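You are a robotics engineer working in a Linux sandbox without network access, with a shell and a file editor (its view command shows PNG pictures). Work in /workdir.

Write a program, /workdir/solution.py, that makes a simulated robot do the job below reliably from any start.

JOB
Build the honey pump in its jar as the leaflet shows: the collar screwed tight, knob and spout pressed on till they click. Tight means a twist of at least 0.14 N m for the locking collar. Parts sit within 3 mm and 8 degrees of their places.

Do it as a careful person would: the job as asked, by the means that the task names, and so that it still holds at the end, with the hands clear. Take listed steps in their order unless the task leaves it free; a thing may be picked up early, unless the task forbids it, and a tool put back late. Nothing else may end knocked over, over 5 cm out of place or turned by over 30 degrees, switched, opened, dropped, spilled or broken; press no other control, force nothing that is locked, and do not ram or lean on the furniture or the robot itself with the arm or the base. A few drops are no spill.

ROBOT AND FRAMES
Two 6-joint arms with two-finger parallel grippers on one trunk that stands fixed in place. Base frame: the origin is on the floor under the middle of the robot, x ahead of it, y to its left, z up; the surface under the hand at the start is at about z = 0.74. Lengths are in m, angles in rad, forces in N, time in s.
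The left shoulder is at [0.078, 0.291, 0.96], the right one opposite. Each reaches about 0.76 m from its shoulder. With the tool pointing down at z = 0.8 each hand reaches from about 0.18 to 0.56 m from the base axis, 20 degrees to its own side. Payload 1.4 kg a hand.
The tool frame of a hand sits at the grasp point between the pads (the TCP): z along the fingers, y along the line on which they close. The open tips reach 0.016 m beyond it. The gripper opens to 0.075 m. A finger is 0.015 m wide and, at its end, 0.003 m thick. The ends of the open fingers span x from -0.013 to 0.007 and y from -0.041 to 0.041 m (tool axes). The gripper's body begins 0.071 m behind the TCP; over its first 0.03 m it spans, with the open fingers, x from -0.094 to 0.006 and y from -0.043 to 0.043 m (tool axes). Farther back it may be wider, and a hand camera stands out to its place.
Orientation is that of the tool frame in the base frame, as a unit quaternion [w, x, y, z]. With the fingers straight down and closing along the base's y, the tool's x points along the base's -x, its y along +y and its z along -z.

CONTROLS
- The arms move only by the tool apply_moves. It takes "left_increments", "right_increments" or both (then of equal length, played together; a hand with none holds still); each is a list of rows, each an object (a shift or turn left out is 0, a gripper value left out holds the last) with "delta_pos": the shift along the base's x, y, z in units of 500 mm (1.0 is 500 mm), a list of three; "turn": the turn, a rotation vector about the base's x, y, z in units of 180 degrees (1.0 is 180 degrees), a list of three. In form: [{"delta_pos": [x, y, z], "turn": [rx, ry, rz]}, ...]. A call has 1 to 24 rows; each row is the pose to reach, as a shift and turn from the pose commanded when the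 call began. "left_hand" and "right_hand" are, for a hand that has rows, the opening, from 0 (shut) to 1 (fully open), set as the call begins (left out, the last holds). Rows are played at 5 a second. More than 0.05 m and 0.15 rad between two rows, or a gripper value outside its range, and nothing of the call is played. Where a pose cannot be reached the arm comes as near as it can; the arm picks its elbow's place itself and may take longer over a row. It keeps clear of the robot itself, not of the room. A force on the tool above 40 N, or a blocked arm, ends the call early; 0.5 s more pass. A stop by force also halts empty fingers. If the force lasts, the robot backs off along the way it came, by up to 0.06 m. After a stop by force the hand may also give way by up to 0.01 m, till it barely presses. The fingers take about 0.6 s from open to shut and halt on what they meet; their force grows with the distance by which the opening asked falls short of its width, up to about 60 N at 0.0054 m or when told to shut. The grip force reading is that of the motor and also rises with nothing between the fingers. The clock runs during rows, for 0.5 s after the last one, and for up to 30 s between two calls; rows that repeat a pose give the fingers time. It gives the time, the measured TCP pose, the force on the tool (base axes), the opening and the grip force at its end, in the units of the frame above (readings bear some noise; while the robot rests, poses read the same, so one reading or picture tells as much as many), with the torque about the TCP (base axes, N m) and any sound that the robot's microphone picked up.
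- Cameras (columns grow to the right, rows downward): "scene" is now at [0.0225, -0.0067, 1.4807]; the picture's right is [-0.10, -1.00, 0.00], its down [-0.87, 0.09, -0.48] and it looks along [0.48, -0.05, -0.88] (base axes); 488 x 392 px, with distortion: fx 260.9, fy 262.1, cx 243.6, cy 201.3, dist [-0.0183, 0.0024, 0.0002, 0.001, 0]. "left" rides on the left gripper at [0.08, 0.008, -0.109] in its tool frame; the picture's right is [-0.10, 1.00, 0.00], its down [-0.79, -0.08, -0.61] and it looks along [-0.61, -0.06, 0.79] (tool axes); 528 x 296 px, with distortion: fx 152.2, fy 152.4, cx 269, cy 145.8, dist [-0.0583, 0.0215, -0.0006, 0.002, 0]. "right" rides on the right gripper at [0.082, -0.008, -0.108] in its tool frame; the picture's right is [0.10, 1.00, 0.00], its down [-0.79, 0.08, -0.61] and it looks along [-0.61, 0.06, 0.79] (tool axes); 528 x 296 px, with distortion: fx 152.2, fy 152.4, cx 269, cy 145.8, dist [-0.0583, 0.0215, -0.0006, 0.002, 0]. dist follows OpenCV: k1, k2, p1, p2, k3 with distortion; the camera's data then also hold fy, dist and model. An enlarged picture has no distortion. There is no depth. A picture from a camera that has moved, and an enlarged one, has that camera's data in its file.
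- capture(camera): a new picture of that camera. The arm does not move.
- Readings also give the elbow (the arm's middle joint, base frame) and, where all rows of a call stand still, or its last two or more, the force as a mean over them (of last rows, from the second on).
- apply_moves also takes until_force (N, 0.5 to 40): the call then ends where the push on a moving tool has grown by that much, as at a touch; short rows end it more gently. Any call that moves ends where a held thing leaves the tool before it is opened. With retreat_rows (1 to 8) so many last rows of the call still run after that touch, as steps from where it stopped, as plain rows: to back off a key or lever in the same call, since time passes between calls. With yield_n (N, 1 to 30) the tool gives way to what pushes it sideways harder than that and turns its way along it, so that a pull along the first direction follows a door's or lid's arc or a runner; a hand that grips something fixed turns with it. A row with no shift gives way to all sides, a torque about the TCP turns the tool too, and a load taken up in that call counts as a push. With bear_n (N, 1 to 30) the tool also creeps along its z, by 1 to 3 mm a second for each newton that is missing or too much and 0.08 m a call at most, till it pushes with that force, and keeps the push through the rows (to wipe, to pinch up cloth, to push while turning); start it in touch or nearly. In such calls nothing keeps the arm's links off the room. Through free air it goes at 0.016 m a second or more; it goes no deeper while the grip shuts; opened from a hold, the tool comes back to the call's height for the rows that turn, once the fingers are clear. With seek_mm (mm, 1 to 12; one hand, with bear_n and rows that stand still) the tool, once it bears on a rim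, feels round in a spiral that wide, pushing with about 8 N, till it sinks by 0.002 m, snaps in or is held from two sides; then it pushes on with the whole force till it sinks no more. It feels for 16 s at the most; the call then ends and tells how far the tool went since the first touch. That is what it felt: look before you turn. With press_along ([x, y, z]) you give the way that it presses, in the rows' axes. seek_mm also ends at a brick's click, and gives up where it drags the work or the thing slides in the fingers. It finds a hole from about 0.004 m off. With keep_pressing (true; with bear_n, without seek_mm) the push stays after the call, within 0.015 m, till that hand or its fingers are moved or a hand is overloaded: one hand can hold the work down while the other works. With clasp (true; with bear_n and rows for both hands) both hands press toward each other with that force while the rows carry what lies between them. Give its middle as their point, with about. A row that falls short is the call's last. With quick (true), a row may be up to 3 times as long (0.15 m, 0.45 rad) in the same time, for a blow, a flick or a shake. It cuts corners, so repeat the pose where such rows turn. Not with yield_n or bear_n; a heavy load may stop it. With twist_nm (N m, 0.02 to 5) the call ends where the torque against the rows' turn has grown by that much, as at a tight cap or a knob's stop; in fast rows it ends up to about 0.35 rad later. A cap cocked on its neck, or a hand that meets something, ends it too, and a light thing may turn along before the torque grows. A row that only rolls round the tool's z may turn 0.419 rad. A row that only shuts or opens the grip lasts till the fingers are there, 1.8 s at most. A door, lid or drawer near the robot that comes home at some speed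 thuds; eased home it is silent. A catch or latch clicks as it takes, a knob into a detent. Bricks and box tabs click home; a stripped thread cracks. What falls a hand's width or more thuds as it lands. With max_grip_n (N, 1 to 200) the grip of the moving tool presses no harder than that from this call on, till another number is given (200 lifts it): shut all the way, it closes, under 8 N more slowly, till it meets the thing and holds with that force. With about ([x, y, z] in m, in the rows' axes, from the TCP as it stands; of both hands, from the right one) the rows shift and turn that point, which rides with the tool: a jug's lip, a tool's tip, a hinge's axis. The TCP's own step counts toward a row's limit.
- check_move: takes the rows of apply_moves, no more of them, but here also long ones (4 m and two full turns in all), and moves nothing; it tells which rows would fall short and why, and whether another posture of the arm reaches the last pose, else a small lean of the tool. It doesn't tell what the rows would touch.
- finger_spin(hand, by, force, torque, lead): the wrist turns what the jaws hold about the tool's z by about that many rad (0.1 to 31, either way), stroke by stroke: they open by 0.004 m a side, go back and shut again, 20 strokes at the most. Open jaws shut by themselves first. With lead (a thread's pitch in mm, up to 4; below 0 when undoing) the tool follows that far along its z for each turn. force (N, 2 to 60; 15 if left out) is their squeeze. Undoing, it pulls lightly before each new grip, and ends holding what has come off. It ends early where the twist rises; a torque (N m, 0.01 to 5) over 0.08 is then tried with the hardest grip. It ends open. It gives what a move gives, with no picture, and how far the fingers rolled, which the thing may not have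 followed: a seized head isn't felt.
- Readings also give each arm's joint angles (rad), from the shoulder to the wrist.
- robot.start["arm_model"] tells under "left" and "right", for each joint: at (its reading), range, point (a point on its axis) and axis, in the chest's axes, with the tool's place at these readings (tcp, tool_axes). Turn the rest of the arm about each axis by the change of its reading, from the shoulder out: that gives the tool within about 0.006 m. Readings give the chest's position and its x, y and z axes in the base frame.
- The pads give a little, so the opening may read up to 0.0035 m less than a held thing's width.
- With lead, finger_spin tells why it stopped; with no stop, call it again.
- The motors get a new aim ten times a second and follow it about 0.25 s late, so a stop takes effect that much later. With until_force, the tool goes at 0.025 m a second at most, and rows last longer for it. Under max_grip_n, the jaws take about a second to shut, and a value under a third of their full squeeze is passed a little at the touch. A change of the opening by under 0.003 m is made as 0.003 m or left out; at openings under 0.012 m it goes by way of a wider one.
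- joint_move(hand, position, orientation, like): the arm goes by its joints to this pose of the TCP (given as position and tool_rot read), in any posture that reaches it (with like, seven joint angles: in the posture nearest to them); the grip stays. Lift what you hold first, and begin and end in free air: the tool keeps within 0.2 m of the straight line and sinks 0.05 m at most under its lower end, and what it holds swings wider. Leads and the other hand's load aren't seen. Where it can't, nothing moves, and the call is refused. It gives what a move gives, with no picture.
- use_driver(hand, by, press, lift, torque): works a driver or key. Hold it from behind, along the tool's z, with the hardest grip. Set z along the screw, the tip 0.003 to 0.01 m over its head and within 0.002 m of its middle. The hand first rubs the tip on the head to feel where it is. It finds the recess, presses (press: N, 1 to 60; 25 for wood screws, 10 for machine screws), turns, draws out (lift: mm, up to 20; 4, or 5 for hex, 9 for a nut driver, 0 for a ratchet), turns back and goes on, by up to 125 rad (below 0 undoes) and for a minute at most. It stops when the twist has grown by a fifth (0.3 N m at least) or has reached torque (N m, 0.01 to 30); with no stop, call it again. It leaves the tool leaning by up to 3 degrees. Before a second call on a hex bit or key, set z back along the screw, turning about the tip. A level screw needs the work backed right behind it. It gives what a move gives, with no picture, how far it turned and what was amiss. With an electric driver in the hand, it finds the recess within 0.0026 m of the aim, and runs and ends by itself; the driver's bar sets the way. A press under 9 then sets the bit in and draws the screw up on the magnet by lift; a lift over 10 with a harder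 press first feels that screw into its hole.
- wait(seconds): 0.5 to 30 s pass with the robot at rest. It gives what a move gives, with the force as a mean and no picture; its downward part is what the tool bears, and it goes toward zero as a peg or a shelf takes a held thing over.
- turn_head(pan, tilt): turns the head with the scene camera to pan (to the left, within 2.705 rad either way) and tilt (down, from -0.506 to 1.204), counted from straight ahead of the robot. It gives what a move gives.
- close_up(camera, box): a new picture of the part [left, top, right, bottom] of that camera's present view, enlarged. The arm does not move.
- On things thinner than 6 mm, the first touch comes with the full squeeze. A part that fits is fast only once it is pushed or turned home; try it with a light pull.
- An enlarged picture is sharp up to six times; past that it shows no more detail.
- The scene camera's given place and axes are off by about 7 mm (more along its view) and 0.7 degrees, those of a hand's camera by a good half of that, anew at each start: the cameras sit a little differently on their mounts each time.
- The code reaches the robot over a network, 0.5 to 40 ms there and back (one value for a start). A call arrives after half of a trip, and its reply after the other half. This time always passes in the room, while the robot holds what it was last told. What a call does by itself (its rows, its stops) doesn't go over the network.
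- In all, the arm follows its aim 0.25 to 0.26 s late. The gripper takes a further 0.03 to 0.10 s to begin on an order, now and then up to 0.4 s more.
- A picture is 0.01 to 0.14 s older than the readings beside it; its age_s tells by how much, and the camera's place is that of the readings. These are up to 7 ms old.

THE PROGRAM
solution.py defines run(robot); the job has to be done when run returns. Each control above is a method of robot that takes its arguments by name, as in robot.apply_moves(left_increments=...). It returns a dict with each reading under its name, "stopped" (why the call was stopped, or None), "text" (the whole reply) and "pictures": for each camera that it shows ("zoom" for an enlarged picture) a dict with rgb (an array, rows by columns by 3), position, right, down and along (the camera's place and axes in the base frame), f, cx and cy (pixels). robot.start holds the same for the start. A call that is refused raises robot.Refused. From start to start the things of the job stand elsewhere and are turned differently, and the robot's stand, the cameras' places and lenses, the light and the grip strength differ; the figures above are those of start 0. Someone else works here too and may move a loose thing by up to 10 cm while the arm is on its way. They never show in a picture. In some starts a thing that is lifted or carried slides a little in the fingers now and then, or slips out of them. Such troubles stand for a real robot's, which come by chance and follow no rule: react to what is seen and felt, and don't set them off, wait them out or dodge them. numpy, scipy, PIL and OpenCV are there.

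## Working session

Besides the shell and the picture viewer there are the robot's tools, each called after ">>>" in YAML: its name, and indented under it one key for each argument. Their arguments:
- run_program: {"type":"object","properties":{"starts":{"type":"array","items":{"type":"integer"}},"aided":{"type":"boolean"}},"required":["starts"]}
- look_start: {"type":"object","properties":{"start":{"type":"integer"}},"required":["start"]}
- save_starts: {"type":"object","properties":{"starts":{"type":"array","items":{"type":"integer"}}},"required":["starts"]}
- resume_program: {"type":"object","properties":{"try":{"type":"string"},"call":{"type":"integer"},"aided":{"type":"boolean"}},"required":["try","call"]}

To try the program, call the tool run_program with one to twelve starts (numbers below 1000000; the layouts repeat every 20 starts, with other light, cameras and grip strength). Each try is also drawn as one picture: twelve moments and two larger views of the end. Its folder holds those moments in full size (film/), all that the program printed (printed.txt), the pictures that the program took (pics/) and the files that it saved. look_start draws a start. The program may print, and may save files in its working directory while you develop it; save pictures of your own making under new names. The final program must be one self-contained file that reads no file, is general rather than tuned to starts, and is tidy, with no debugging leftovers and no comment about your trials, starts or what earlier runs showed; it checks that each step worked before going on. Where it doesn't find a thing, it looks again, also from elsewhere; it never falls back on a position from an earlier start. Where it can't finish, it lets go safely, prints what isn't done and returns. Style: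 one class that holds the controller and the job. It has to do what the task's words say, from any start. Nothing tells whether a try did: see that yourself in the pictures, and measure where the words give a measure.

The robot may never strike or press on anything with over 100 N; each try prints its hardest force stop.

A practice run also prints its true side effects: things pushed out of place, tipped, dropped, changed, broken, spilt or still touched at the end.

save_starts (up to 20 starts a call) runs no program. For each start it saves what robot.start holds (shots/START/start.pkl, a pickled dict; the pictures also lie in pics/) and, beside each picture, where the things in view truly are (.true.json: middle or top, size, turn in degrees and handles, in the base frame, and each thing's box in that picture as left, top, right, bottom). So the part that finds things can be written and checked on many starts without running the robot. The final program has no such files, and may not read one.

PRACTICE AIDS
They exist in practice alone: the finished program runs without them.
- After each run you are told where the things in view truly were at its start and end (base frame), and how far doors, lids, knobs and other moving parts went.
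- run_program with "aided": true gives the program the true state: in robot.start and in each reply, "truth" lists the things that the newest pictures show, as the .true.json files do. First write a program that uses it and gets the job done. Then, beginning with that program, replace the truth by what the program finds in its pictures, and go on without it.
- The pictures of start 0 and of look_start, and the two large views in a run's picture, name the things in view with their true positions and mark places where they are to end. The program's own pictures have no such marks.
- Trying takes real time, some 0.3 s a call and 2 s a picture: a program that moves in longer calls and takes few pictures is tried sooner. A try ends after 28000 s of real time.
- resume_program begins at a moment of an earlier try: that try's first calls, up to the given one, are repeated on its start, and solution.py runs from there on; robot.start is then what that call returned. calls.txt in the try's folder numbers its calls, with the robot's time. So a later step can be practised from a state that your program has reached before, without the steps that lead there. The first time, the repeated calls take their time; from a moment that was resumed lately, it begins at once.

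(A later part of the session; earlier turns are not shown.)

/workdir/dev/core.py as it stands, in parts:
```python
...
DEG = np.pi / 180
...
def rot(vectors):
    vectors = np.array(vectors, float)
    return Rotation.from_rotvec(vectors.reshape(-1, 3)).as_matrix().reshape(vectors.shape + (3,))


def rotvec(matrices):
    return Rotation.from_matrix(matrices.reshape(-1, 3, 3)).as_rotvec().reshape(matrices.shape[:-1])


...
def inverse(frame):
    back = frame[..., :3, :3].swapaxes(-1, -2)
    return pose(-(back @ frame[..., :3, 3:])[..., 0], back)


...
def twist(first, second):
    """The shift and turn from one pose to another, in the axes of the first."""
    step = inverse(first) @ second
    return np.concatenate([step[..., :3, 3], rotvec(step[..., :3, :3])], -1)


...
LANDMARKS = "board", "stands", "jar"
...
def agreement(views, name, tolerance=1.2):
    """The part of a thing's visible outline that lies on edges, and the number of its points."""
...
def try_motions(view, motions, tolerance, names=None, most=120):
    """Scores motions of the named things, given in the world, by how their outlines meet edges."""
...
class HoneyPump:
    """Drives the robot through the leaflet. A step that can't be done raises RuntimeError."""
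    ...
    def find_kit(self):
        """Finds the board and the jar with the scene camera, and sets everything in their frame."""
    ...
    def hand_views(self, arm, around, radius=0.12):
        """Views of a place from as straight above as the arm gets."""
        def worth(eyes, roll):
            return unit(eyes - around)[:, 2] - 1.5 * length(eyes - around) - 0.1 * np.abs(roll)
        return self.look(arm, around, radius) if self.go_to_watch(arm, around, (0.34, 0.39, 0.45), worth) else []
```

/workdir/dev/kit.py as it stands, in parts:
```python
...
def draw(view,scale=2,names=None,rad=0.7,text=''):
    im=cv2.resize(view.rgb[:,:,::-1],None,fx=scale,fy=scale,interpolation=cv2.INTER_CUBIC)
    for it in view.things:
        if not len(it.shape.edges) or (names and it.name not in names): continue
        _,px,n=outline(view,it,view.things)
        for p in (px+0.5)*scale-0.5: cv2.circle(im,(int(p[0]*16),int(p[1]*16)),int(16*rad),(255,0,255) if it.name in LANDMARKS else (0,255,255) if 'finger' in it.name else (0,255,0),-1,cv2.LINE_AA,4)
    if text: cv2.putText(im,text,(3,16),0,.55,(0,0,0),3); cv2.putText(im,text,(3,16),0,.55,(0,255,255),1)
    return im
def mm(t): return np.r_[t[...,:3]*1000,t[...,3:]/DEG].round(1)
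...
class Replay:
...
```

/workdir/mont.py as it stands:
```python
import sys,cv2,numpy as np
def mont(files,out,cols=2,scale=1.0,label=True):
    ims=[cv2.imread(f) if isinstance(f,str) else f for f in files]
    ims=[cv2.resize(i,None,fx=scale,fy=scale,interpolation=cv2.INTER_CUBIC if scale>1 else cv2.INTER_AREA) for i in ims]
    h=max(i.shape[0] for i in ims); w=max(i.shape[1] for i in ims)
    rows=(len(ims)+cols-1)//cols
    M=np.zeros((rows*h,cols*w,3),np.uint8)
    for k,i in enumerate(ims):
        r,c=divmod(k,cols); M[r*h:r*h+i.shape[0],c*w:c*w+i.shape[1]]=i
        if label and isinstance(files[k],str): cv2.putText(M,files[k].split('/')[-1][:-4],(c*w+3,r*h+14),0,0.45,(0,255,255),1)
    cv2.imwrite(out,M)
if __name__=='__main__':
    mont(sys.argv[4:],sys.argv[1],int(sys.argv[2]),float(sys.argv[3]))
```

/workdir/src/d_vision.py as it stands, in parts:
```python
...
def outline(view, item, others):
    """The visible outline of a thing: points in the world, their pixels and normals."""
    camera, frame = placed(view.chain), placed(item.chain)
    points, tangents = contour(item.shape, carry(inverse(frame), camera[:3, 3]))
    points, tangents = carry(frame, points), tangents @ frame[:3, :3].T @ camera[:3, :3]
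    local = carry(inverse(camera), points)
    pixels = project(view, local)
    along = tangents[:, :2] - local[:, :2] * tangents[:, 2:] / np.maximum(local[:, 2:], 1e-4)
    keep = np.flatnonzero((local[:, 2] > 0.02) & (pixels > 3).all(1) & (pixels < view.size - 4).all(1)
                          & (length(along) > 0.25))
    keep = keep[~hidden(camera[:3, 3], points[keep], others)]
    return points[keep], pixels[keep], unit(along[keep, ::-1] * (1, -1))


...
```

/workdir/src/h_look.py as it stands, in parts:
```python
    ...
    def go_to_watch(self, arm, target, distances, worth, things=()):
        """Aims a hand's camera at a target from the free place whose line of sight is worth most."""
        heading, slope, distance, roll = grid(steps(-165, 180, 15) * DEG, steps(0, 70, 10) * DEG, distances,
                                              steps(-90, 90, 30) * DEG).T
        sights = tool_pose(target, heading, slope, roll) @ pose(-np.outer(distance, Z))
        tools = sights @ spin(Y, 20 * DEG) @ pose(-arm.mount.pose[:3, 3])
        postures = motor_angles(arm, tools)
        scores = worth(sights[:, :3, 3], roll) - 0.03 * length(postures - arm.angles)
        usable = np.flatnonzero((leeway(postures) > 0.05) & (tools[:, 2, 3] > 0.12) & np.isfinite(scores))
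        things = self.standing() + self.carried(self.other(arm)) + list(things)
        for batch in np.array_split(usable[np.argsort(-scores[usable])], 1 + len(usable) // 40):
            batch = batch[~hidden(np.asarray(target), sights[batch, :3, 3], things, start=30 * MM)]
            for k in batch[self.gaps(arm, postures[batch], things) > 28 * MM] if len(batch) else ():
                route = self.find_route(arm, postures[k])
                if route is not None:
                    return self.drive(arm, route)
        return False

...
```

```bash
cd /workdir && cat dev/kit.py solution.py build.py
```

```text
"""dev helpers: drawing, logging, truth"""
import sys,time,pickle,os,json,glob,traceback
sys.path.insert(0,'/workdir'); sys.path.insert(0,'/workdir/dev')
import core
from core import *
from mont import mont
np.set_printoptions(precision=4,suppress=True,linewidth=170)
def draw(view,scale=2,names=None,rad=0.7,text=''):
    im=cv2.resize(view.rgb[:,:,::-1],None,fx=scale,fy=scale,interpolation=cv2.INTER_CUBIC)
    for it in view.things:
        if not len(it.shape.edges) or (names and it.name not in names): continue
        _,px,n=outline(view,it,view.things)
        for p in (px+0.5)*scale-0.5: cv2.circle(im,(int(p[0]*16),int(p[1]*16)),int(16*rad),(255,0,255) if it.name in LANDMARKS else (0,255,255) if 'finger' in it.name else (0,255,0),-1,cv2.LINE_AA,4)
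    if text: cv2.putText(im,text,(3,16),0,.55,(0,0,0),3); cv2.putText(im,text,(3,16),0,.55,(0,255,255),1)
    return im
def mm(t): return np.r_[t[...,:3]*1000,t[...,3:]/DEG].round(1)
class Spy:
    """counts and times the robot's calls"""
    def __init__(s,robot): s.r=robot; s.start=robot.start; s.Refused=robot.Refused; s.n=0; s.t={}; s.truth={}; s.tape=[robot.start]
    def __getattr__(s,name):
        f=getattr(s.r,name)
        def call(**kw):
            t=time.time(); r=f(**kw); s.n+=1; e=s.t.setdefault(name,[0,0]); e[0]+=1; e[1]=round(e[1]+time.time()-t,1)
            for k in r.get('truth') or []: s.truth[k['name'].split()[-1]]=k
            s.tape.append((name,kw,r))
            s.now=r.get('time_s',0)
            return r
        return call
def truth_of(layout):
    f=f'/tmp/truth{layout}.pkl'
    if not os.path.exists(f):
        T={}
        for g in glob.glob('/workdir/shots/*/pics/*.true.json'):
            if int(g.split('/')[3])%20==layout:
                for t in json.load(open(g))['things']: T.setdefault(t['name'].split()[-1],t)
        pickle.dump(T,open(f,'wb'))
    return pickle.load(open(f,'rb'))
def slim(v): return Record(**{k:x for k,x in v.__dict__.items() if k not in('tensor','distances','camera')},cam=v.camera.name)

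class Replay:
    def __init__(s,run):
        s.tape=pickle.load(open(f'/workdir/runs/{run}/tape.pkl','rb')); s.start=s.tape[0]; s.k=0; s.Refused=KeyError
    def __getattr__(s,name):
        def call(**kw):
            s.k+=1; n,_,r=s.tape[s.k]; assert n==name,(s.k,n,name); return r
        return call
import sys; sys.path.insert(0,'/workdir/dev')
from kit import *
def run(robot):
    t0=time.time(); spy=Spy(robot); J=HoneyPump(spy); log=[]; pics=[]
    mv=core.make_view
    def mk(p):
        v=mv(p); v.picture=p; return v
    core.make_view=mk
    send=J.send
    def sendlog(arm,aims,**kw):
        a=arm.angles; ok=send(arm,aims,**kw); log.append((arm.name,a,np.array(aims),arm.angles,ok)); return ok
    J.send=sendlog
    try:
        V=J.find_kit(); print('kit',kit_agreement(V),inverse(J.fixtures[-1].chain[0].pose)[:3,3],time.time()-t0)
        for arm in J.arms:
            for x in(-.12,.08):
                f=arm.flaws.copy()
                vs=J.hand_views(arm,np.array([x,.16*arm.side,.02])); V+=vs
                print(arm.name,'agree %.2f'%kit_agreement(vs),'eye',placed(arm.chain)[:3,3],'corr',mm(twist(true_links(arm,arm.angles,f)[6],arm.tool.pose)),'mount',mm(twist(arm.mount.prior,arm.mount.pose))[:3],time.time()-t0)
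            T=arm.tool.pose.copy()
            for d in np.array([(0,0,-10),(1.5,0,0),(0,-2,0),(-1,1,-1),(0,0,10)])*MM:
                T=pose(d)@T; n=spy.n; J.glide(arm,T); e0=mm(twist(arm.tool.pose,T)); J.settle(arm,T); print('  settle',spy.n-n,e0,mm(twist(arm.tool.pose,T)))
            J.park(arm)
        mont([draw(v,1.2,rad=.6) for v in V],'views.png',3,1)
        pickle.dump(dict(views=[slim(v) for v in V],log=log,arms=J.arms,fixtures=J.fixtures),open('survey.pkl','wb'))
    except Exception: traceback.print_exc(file=sys.stdout)
    pickle.dump(spy.tape,open('tape.pkl','wb'))
    print(spy.t,time.time()-t0)
import glob,sys
src=''.join(open(f).read() for f in sorted(glob.glob('/workdir/src/*.py')))
open('/workdir/dev/core.py','w').write(src)
if len(sys.argv)>1 and sys.argv[1]=='final': open('/workdir/solution.py','w').write(src)
print(src.count('\n'),'lines; longest',max(map(len,src.split('\n'))))
```

```bash
cd /workdir && ls runs | tail -8 && ls runs/013_start3 runs/013_start3/pics && cat runs/013_start3/printed.txt | head -40
```

```text
007_start1
008_start1
009_start1
010_start1
011_start1
012_start2
012_start3
013_start3
runs/013_start3:
calls.txt
film
film.png
pics
printed.txt
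solution.py
tape.pkl

runs/013_start3/pics:
000_left.json
000_left.png
000_right.json
000_right.png
000_scene.json
000_scene.png
003_scene.json
003_scene.png
004_zoom.json
004_zoom.png
005_zoom.json
005_zoom.png
006_zoom.json
006_zoom.png
007_zoom.json
007_zoom.png
009_left.json
009_left.png
010_zoom.json
010_zoom.png
kit 0.7449627477172757 [ 0.4178 -0.0827  0.754 ] 3.8075616359710693
Traceback (most recent call last):
  File "solution.py", line 18, in run
    vs=J.hand_views(arm,np.array([x,.16*arm.side,.02])); V+=vs
  File "/workdir/dev/core.py", line 1012, in hand_views
    return self.look(arm, around, radius) if self.go_to_watch(arm, around, (0.34, 0.39, 0.45), worth) else []
           ~~~~~~~~~^^^^^^^^^^^^^^^^^^^^^
  File "/workdir/dev/core.py", line 980, in look
    self.place_hand(arm, views[0])
    ~~~~~~~~~~~~~~~^^^^^^^^^^^^^^^
  File "/workdir/dev/core.py", line 972, in place_hand
    raise RuntimeError(f"the {arm.name} camera did not make out the kit")
RuntimeError: the left camera did not make out the kit
{'joint_move': [2, 1.2], 'capture': [2, 1.0], 'close_up': [5, 1.7], 'apply_moves': [1, 1.3]} 6.087000608444214
```

View /workdir/start0/pics/000_scene.png

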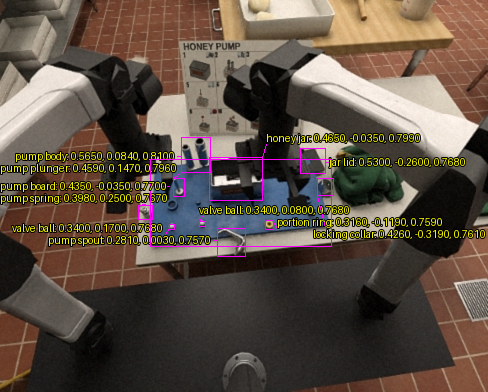

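```bash
cd /workdir && cat > /tmp/d1.py <<'E'
import sys; sys.path.insert(0,'/workdir/dev')
from kit import *
J=HoneyPump(Replay('013_start3'))
V=J.find_kit()
arm=J.arms[0]
keep=[]
lo=core.lock_on
def lock(views,link,motions,slack):
    keep.append(draw(views[0],2))
    start=link.pose
    scores = sum(try_motions(view, start @ inverse(start @ motions), 2.5, LANDMARKS) for view in views)
    print(np.sort(scores)[::-1][:10])
    r=lo(views,link,motions,slack); print('agree',r,[agreement(views,n) for n in LANDMARKS],mm(twist(start,link.pose)))
    keep.append(draw(views[0],2)); return r
core.lock_on=lock
try: J.hand_views(arm,np.array((-.12,.16,.02)))
except RuntimeError as e: print(e)
print(mm(twist(arm.mount.prior,arm.mount.pose)))
mont(keep,'/tmp/o.png',1,1)
E
python3 build.py && python3 /tmp/d1.py
```

```text
1012 lines; longest 121
[0. 0. 0. 0. 0. 0. 0. 0. 0. 0.]
agree 0.0 [(0.0, 0), (0.0, 0), (0.0, 0)] [-23.4  37.8 -38.  -12.  -12.   -7.5]
the left camera did not make out the kit
[  5.9  -0.  -20.1  -0.    0.    0. ]
```

View /tmp/o.png

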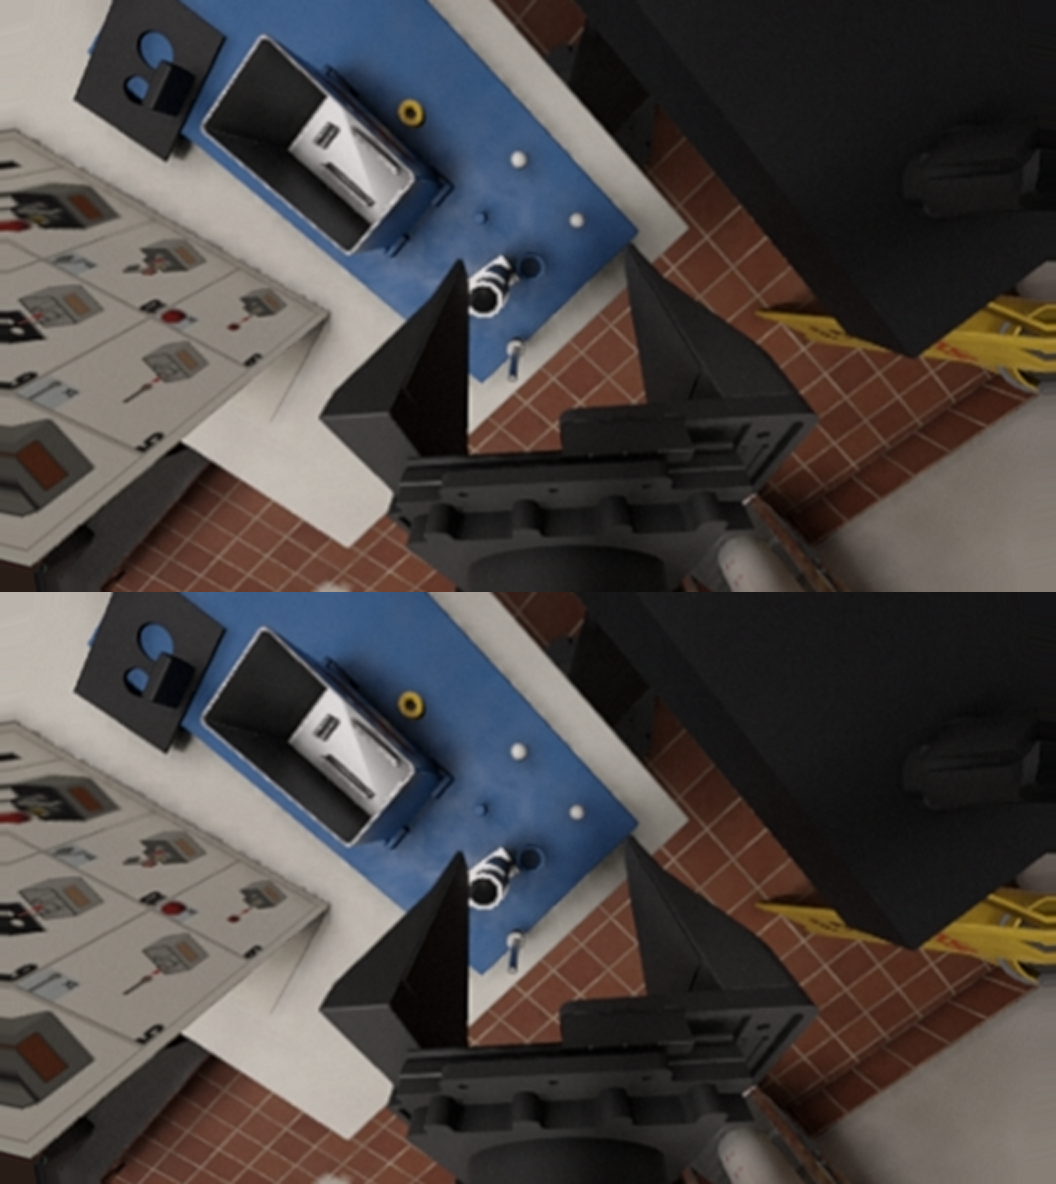

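```bash
cd /workdir && sed -i 's/keep = keep\[~hidden(camera\[:3, 3\], points\[keep\], others)\]/keep = keep[~hidden(camera[:3, 3], points[keep], others, start=50 * MM)]/' src/d_vision.py && python3 build.py && python3 /tmp/d1.py 2>&1 | tail -12; python3 - <<'E'
import cv2
im=cv2.imread('/tmp/o.png'); print(im.shape)
E
```

```text
1012 lines; longest 121
    return self.look(arm, around, radius) if self.go_to_watch(arm, around, (0.34, 0.39, 0.45), worth) else []
           ~~~~~~~~~^^^^^^^^^^^^^^^^^^^^^
  File "/workdir/dev/core.py", line 981, in look
    views.append(self.snap(arm, around, radius))
                 ~~~~~~~~~^^^^^^^^^^^^^^^^^^^^^
  File "/workdir/dev/core.py", line 918, in snap
    picture = self.robot.close_up(camera=camera.name, box=box)["pictures"]["zoom"]
              ~~~~~~~~~~~~~~~~~~~^^^^^^^^^^^^^^^^^^^^^^^^^^^^^
  File "/workdir/dev/kit.py", line 45, in call
    s.k+=1; n,_,r=s.tape[s.k]; assert n==name,(s.k,n,name); return r
                  ~~~~~~^^^^^
IndexError: list index out of range
(1184, 1056, 3)
```

```bash
cd /workdir && sed -i 's/spin(Y, 20 \* DEG)/spin(Y, 15 * DEG)/' src/h_look.py && python3 build.py
```

```text
1012 lines; longest 121
```

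>>> run_program:
  starts: [2,3]

```text
start 2: the program ran to its end; ended at 87 s after 91 calls; force stops 0; side effects: none; picture: runs/014_start2/film.png
truly, at the start (base frame, m): pump body middle [0.559, 0.221, 0.81], turned -114.0 degrees; valve ball middle [0.44, 0.22, 0.768], turned -90.0 degrees; valve ball middle [0.44, 0.13, 0.768], turned -90.0 degrees; pump spring middle [0.705, 0.209, 0.751], turned -91.0 degrees; pump plunger middle [0.403, 0.265, 0.796], turned -58.0 degrees; jar lid middle [0.639, -0.198, 0.768], turned -26.0 degrees; portion ring middle [0.524, -0.216, 0.759], turned -84.0 degrees; locking collar middle [0.705, -0.007, 0.753], turned -107.0 degrees; pump knob middle [0.385, 0.033, 0.761], turned -26.0 degrees; pump spout middle [0.471, 0.006, 0.766], turned 18.0 degrees; pump board middle [0.535, 0.015, 0.77], turned -90.0 degrees; honey jar middle [0.565, 0.015, 0.799], turned -90.0 degrees
truly, at the end (base frame, m): pump body middle [0.559, 0.221, 0.81], turned -114.0 degrees; valve ball middle [0.44, 0.22, 0.768], turned -90.0 degrees; valve ball middle [0.44, 0.13, 0.768], turned -90.0 degrees; pump spring middle [0.705, 0.209, 0.751], turned -91.0 degrees; pump plunger middle [0.403, 0.265, 0.796], turned -58.0 degrees; jar lid middle [0.639, -0.198, 0.768], turned -26.0 degrees; portion ring middle [0.524, -0.216, 0.759], turned -84.0 degrees; locking collar middle [0.705, -0.007, 0.753], turned -107.0 degrees; pump knob middle [0.385, 0.033, 0.761], turned -26.0 degrees; pump spout middle [0.471, 0.006, 0.766], turned 18.0 degrees; green staff t-shirt middle [0.55, -0.405, 0.784], its own corners (two of the hem, then the upper outer ends) [[0.454, -0.423, 0.742], [0.565, -0.389, 0.741], [0.456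, -0.503, 0.749], [0.474, -0.343, 0.741]], the middle of its top edge [0.656, -0.435, 0.746], 12% lying open
kit 0.6943064578076386 [ 0.5949 -0.0567  0.754 ] 4.5014328956604
left agree 0.72 eye [-0.0907  0.0942  0.3569] corr [ 66.9 -32.4  14.3   0.2  -0.4   2.3] mount [-1.1 -0.3  4.9] 8.98990273475647
left agree 0.72 eye [-0.0216  0.1025  0.3393] corr [-2.7  1.5  1.2 -0.2 -0.6  0.5] mount [-1.1 -0.3  4.9] 10.764439105987549
  settle 7 [ 0.8 -1.6 -4.1  0.6  0.1 -0. ] [ 0.  -1.4 -0.5  0.4  0.1 -0.2]
  settle 7 [-0.6  0.2  0.2 -0.  -0.   0.1] [-0.3 -1.5 -0.8  0.6  0.1 -0. ]
  settle 7 [ 1.6  1.  -1.5 -0.2  0.1  0.4] [ 1.5 -5.9 -6.9  1.4  0.1  0.2]
  settle 7 [ 0.5  1.5 -2.1 -0.2  0.   0.2] [ 0.6 -1.2 -2.7  0.3  0.   0.1]
  settle 7 [ 0.  -0.7  1.4  0.2  0.   0.1] [ 0.3 -1.5 -6.   0.5 -0.1  0.2]
right agree 0.52 eye [-0.095  -0.237   0.3727] corr [-60.3  44.1 -21.6  -1.6   2.1   0.7] mount [ 1.9 -0.4 -5.4] 36.702696800231934
right agree 0.76 eye [-0.0333 -0.161   0.3414] corr [1.  1.5 0.1 0.7 0.8 0.1] mount [ 1.9 -0.4 -5.4] 38.903470039367676
  settle 7 [ 2.1  3.3 -4.8 -0.4  0.3 -0. ] [-0.3 -2.5  1.5  0.4 -0.   0.1]
  settle 7 [-0.4 -0.6  1.8 -0.  -0.  -0. ] [ 0.6 -0.2 -2.1  0.2  0.1  0.1]
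  settle 7 [-2.5 -1.5  3.1  0.1 -0.1  0.4] [-0.2 -1.   1.   0.2  0.1  0. ]
  settle 5 [ 0.6 -0.5 -0.8 -0.1 -0.  -0. ] [ 0.1 -0.3 -0.4  0.  -0.1  0. ]
  settle 7 [ 0.3  1.3 -2.9 -0.1 -0.  -0.4] [ 0.9  2.5 -4.8 -0.2 -0.2 -0. ]
{'joint_move': [2, 1.6], 'capture': [5, 3.0], 'close_up': [10, 4.7], 'apply_moves': [74, 45.3]} 57.40583944320679

start 3: the program ran to its end; ended at 77 s after 82 calls; force stops 0; side effects: none; picture: runs/014_start3/film.png
truly, at the start (base frame, m): pump body middle [0.421, 0.097, 0.81], turned -10.0 degrees; valve ball middle [0.29, 0.12, 0.768], turned -90.0 degrees; valve ball middle [0.29, 0.03, 0.768], turned -90.0 degrees; pump spring middle [0.538, 0.128, 0.767], turned -32.0 degrees; pump plunger middle [0.451, 0.179, 0.796], turned -64.0 degrees; jar lid middle [0.492, -0.3, 0.768], turned 6.0 degrees; portion ring middle [0.336, -0.082, 0.759], turned -25.0 degrees; locking collar middle [0.228, -0.26, 0.761], turned -5.0 degrees; pump knob middle [0.367, -0.341, 0.766], turned 110.0 degrees; pump spout middle [0.238, -0.356, 0.752], turned -119.0 degrees; honey jar middle [0.415, -0.085, 0.799], turned -90.0 degrees; pump board middle [0.385, -0.085, 0.77], turned -90.0 degrees; green staff t-shirt middle [0.4, -0.505, 0.784], its own corners (two of the hem, then the upper outer ends) [[0.304, -0.523, 0.742], [0.415, -0.489, 0.741], [0.306, -0.603, 0.749], [0.324, -0.443, 0.741]], the middle of its top edge [0.506, -0.535, 0.746], 12% lying open
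truly, at the end (base frame, m): pump body middle [0.421, 0.097, 0.81], turned -10.0 degrees; valve ball middle [0.29, 0.12, 0.768], turned -90.0 degrees; valve ball middle [0.29, 0.03, 0.768], turned -90.0 degrees; pump spring middle [0.538, 0.128, 0.767], turned -32.0 degrees; pump plunger middle [0.451, 0.179, 0.796], turned -64.0 degrees; jar lid middle [0.492, -0.3, 0.768], turned 6.0 degrees; portion ring middle [0.336, -0.082, 0.759], turned -25.0 degrees; locking collar middle [0.228, -0.26, 0.761], turned -5.0 degrees; pump knob middle [0.367, -0.341, 0.766], turned 110.0 degrees; pump spout middle [0.238, -0.356, 0.752], turned -119.0 degrees; green staff t-shirt middle [0.4, -0.505, 0.784], its own corners (two of the hem, then the upper outer ends) [[0.304, -0.523, 0.742], [0.415, -0.489, 0.741], [0.306, -0.603, 0.749], [0.324, -0.443, 0.741]], the middle of its top edge [0.506, -0.535, 0.746], 12% lying open
kit 0.7443053586225848 [ 0.4178 -0.0827  0.754 ] 4.156677961349487
left agree 0.73 eye [-0.0947  0.171   0.3652] corr [ -9.8   1.9 -10.3  -0.9   5.1  -5.5] mount [-2.6  0.1  5. ] 9.093011379241943
left agree 0.71 eye [0.0813 0.1548 0.3643] corr [ 4.6 -0.2 -0.4 -0.6  0.3  0.1] mount [-2.6  0.1  5. ] 11.133627653121948
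  settle 7 [ 1.7 -0.6 -4.7  0.8  0.2  0.3] [ 0.4  0.9  0.6 -0.   0.   0.2]
  settle 7 [-0.4 -1.   0.4  0.1 -0.1 -0.1] [ 1.  -1.1 -0.1 -0.1  0.3  0. ]
  settle 7 [ 0.3 -0.2  0.7  0.1 -0.3  0.2] [-0.4 -0.3  0.8 -0.2 -0.1 -0. ]
  settle 6 [ 1.3 -0.6 -3.2  0.5  0.5  0.2] [-0.1  0.1 -0.2  0.2 -0.1  0.1]
  settle 7 [ 0.3  0.3  2.5 -0.5  0.  -0.2] [ 1.2 -0.5 -0.2  0.3  0.2  0.2]
right agree 0.73 eye [-0.1116 -0.1657  0.3593] corr [-4.7  2.8 -5.1 -2.3 -0.7  2.3] mount [4.  2.  2.2] 35.73555850982666
right agree 0.68 eye [ 0.0803 -0.1543  0.3588] corr [ 5.5  0.4  2.8  0.  -0.1  0.1] mount [4.  2.  2.2] 37.832298278808594
  settle 7 [ 0.   0.5  1.3 -0.1  0.2 -0.4] [ 0.3 -2.3  1.1  0.5  0.   0.1]
  settle 7 [-0.3  0.6  0.7 -0.   0.   0. ] [ 0.3 -0.1 -0.3 -0.1  0.1  0. ]
  settle 2 [-1.6  0.4  0.1 -0.  -0.2  0.1] [-0.3  0.2  0.1 -0.  -0.1 -0.1]
  settle 4 [-0.6 -1.   0.8  0.1 -0.   0.1] [ 0.1 -0.  -0.4 -0.1 -0.1  0.1]
  settle 5 [ 0.9 -0.1 -2.3 -0.3  0.1 -0.4] [-0.  -0.4 -0.2  0.   0.1  0. ]
{'joint_move': [2, 1.4], 'capture': [5, 2.7], 'close_up': [10, 5.0], 'apply_moves': [65, 40.5]} 53.382904052734375
```

```bash
cd /workdir && cat > /tmp/d2.py <<'E'
import sys; sys.path.insert(0,'/workdir/dev')
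from kit import *
np.set_printoptions(precision=1,suppress=True,linewidth=200,formatter={'float':lambda x:'%6.1f'%x})
for run in '014_start2',:
    D=pickle.load(open(f'/workdir/runs/{run}/survey.pkl','rb'))
    prev=None
    for name,a,aims,b,ok in D['log'][:30]:
        print(name[0],len(aims),'daim',(aims[-1]-(prev if prev is not None else a))*1e3,'moved',(b-a)*1e3,'lag',(aims[-1]-b)*1e3); prev=aims[-1]
for run in '014_start2','014_start3':
    J=HoneyPump(Replay(run)); V=J.find_kit()
    told=V[0].told; cam=J.scene.chain[0].pose; kit=told@inverse(cam)
    print(kit[:3,3]*1e3,rotvec(kit[:3,:3])/DEG, (told[:3,3]-rot(rotvec(kit[:3,:3])*Z)@cam[:3,3])*1e3,(told[:3,3]-cam[:3,3])*1e3,told[:3,3]*1e3)
E
python3 /tmp/d2.py
```

```text
l 13 daim [-954.5  572.6 -545.7   73.9 -273.7 -1723.3] moved [-950.1  559.9 -532.5   64.8 -263.3 -1710.5] lag [  -4.4   12.7  -13.1    9.1  -10.4  -12.8]
l 4 daim [  30.9  226.1 -392.4 -111.5  219.4   34.1] moved [  25.7  222.3 -391.4 -105.0  201.7   19.3] lag [   0.8   16.5  -14.1    2.5    7.3    2.0]
l 3 daim [  -0.6  -54.3  112.2  -74.8    0.4   -0.4] moved [  -1.5  -17.6   89.3  -61.4    0.3    1.7] lag [   1.7  -20.2    8.8  -10.9    7.4   -0.2]
l 2 daim [  -6.2   -8.2   -0.2   -1.9    0.1   -8.0] moved [  -1.9   -5.2    5.4   -5.1    0.0   -4.8] lag [  -2.7  -23.2    3.2   -7.6    7.4   -3.3]
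l 2 daim [  -2.1   -3.0  -17.8   19.9    0.1   -3.4] moved [  -2.1   -6.4   -9.4   10.1    1.3   -2.1] lag [  -2.6  -19.8   -5.2    2.1    6.2   -4.6]
l 2 daim [   0.4   35.2   18.0  -18.0  -14.2   12.0] moved [   0.3    5.5   12.9  -17.1   -2.1    2.9] lag [  -2.6    9.9   -0.1    1.2   -5.9    4.5]
l 2 daim [   0.4  -24.0  -18.0   18.0   -1.1    2.4] moved [   0.9   -2.2  -29.9   26.0   -2.7    1.8] lag [  -3.1  -12.0   11.7   -6.8   -4.3    5.2]
l 2 daim [   0.5    0.0   20.7  -18.0   12.3    0.2] moved [  -0.2   -0.7   27.0  -18.4    3.0    3.4] lag [  -2.3  -11.2    5.5   -6.4    5.0    2.1]
l 2 daim [   0.5   24.0  -20.7   18.0   -0.4  -11.2] moved [  -0.7    5.1  -13.2   12.4    1.1   -0.4] lag [  -1.2    7.6   -2.1   -0.8    3.5   -8.8]
l 2 daim [   5.7   12.4  -22.6    0.3  -10.9   -2.7] moved [   2.5    8.7  -18.1    1.5   -2.6   -8.1] lag [   2.0   11.3   -6.6   -2.0   -4.8   -3.4]
l 2 daim [   2.9  -24.0   18.0   -8.2   -0.3   11.7] moved [   3.0   -2.9   -3.4    0.8   -1.0    7.0] lag [   1.9   -9.8   14.8  -11.0   -4.2    1.3]
l 2 daim [  -6.3   24.0    5.8   -2.0   11.6   -8.6] moved [  -3.1    3.9   25.1  -13.0    3.8   -4.9] lag [  -1.3   10.3   -4.5   -0.1    3.6   -2.4]
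l 2 daim [  -3.5  -24.0  -23.8   20.0  -11.2    0.2] moved [  -1.7   -2.8  -30.0   22.7   -0.4    2.3] lag [  -3.1  -10.9    1.7   -2.7   -7.2   -4.4]
l 2 daim [  -0.4   24.0   18.0  -18.0   -0.8   -0.1] moved [  -0.5    1.6    6.6  -14.4   -1.8   -2.4] lag [  -3.1   11.5   13.1   -6.3   -6.2   -2.2]
l 2 daim [   0.1   -0.5    4.1   18.0   -0.7    0.3] moved [  -0.6   10.7    1.4   15.1   -1.7    1.3] lag [  -2.4    0.3   15.8   -3.4   -5.1   -3.2]
l 2 daim [   6.8  -23.5    2.7  -18.0   12.7    0.1] moved [   4.0   -2.3  -12.1    3.7    3.8   -1.4] lag [   0.4  -20.9   30.5  -25.1    3.8   -1.7]
l 2 daim [  -7.1   -6.7   -0.7   -8.5    0.5   -7.8] moved [  -4.8   -7.9   19.1  -24.6    2.0   -7.7] lag [  -1.8  -19.7   10.8   -9.1    2.3   -1.7]
l 2 daim [  -4.5   32.9  -28.2   28.2  -10.4   12.0] moved [  -2.3    2.7    2.8    5.6   -5.0    7.3] lag [  -4.1   10.5  -20.2   13.5   -3.1    3.0]
l 2 daim [  -0.3  -24.0  -10.2    4.5   11.2    0.4] moved [  -0.3   -2.7  -32.1   20.4    1.7   -0.4] lag [  -4.2  -10.9    1.7   -2.4    6.4    3.8]
l 2 daim [  -0.1   24.0   28.2  -22.5   -0.2    0.5] moved [  -1.4    5.5   38.8  -29.6    0.7    4.8] lag [  -2.9    7.7   -8.9    4.6    5.5   -0.6]
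l 2 daim [   7.9  -24.0  -17.9   18.0   -0.2   -9.5] moved [   4.2   -1.8  -10.8   17.2    0.7   -2.7] lag [   0.8  -14.5  -16.0    5.4    4.5   -7.3]
l 2 daim [   4.5   -2.5   -7.1  -18.0   -0.3   -3.6] moved [   2.2   -3.5  -23.6   -7.7   -1.4   -4.7] lag [   3.2  -13.5    0.5   -4.9    5.7   -6.3]
l 2 daim [  -0.6   26.5   25.0   18.0   -0.2   -0.0] moved [   0.5    1.2   43.0    3.0   -1.1   -1.1] lag [   2.0   11.8  -17.4   10.2    6.6   -5.2]
l 2 daim [   2.3  -35.7   -0.9  -31.7    0.2   13.9] moved [   1.2   -4.8   -6.6  -16.7    2.5    3.7] lag [   3.1  -19.1  -11.8   -4.8    4.3    5.1]
l 2 daim [  -7.5   -7.1   26.4   18.0  -11.8    2.2] moved [  -3.7  -17.3   32.5   -2.6   -2.8    3.4] lag [  -0.7   -8.8  -17.9   15.8   -4.7    3.9]
l 2 daim [  -4.2   31.1  -26.9    6.8    0.5  -10.8] moved [  -1.6   12.4  -50.4   21.9   -2.0   -1.0] lag [  -3.2    9.8    5.6    0.6   -2.1   -5.9]
l 2 daim [   0.1  -24.0   26.9  -24.8   11.5   -0.8] moved [  -0.8   -2.4   34.5  -20.3    5.1   -4.0] lag [  -2.3  -11.8   -2.0   -3.8    4.2   -2.7]
l 2 daim [   7.0    0.2  -18.0   18.0   -0.2    9.4] moved [   4.4   -0.7    1.7    1.9   -1.2    1.4] lag [   0.3  -10.9  -21.7   12.3    5.2    5.3]
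l 2 daim [   4.5   23.8  -10.2    3.3   -0.1    0.5] moved [   1.4    5.4  -37.5   17.9    1.2    1.2] lag [   3.4    7.5    5.6   -2.3    3.9    4.5]
l 2 daim [  -0.3  -24.0   28.2  -21.3   -0.2    0.3] moved [   0.1   -2.8   32.0  -17.6   -1.3    0.2] lag [   3.0  -13.8    1.9   -6.0    5.1    4.5]
[ 565.3   -7.6  780.0] [  -0.5   -0.6   -0.6] [ 555.6    0.4  754.3] [ 573.4   11.2  754.3] [-540.6 1830.8 1754.5]
[ 420.6  -83.0  748.7] [   0.3    0.6   -0.0] [ 427.7  -87.0  753.0] [ 427.7  -87.0  753.0] [  19.7  -21.1 1480.9]
```

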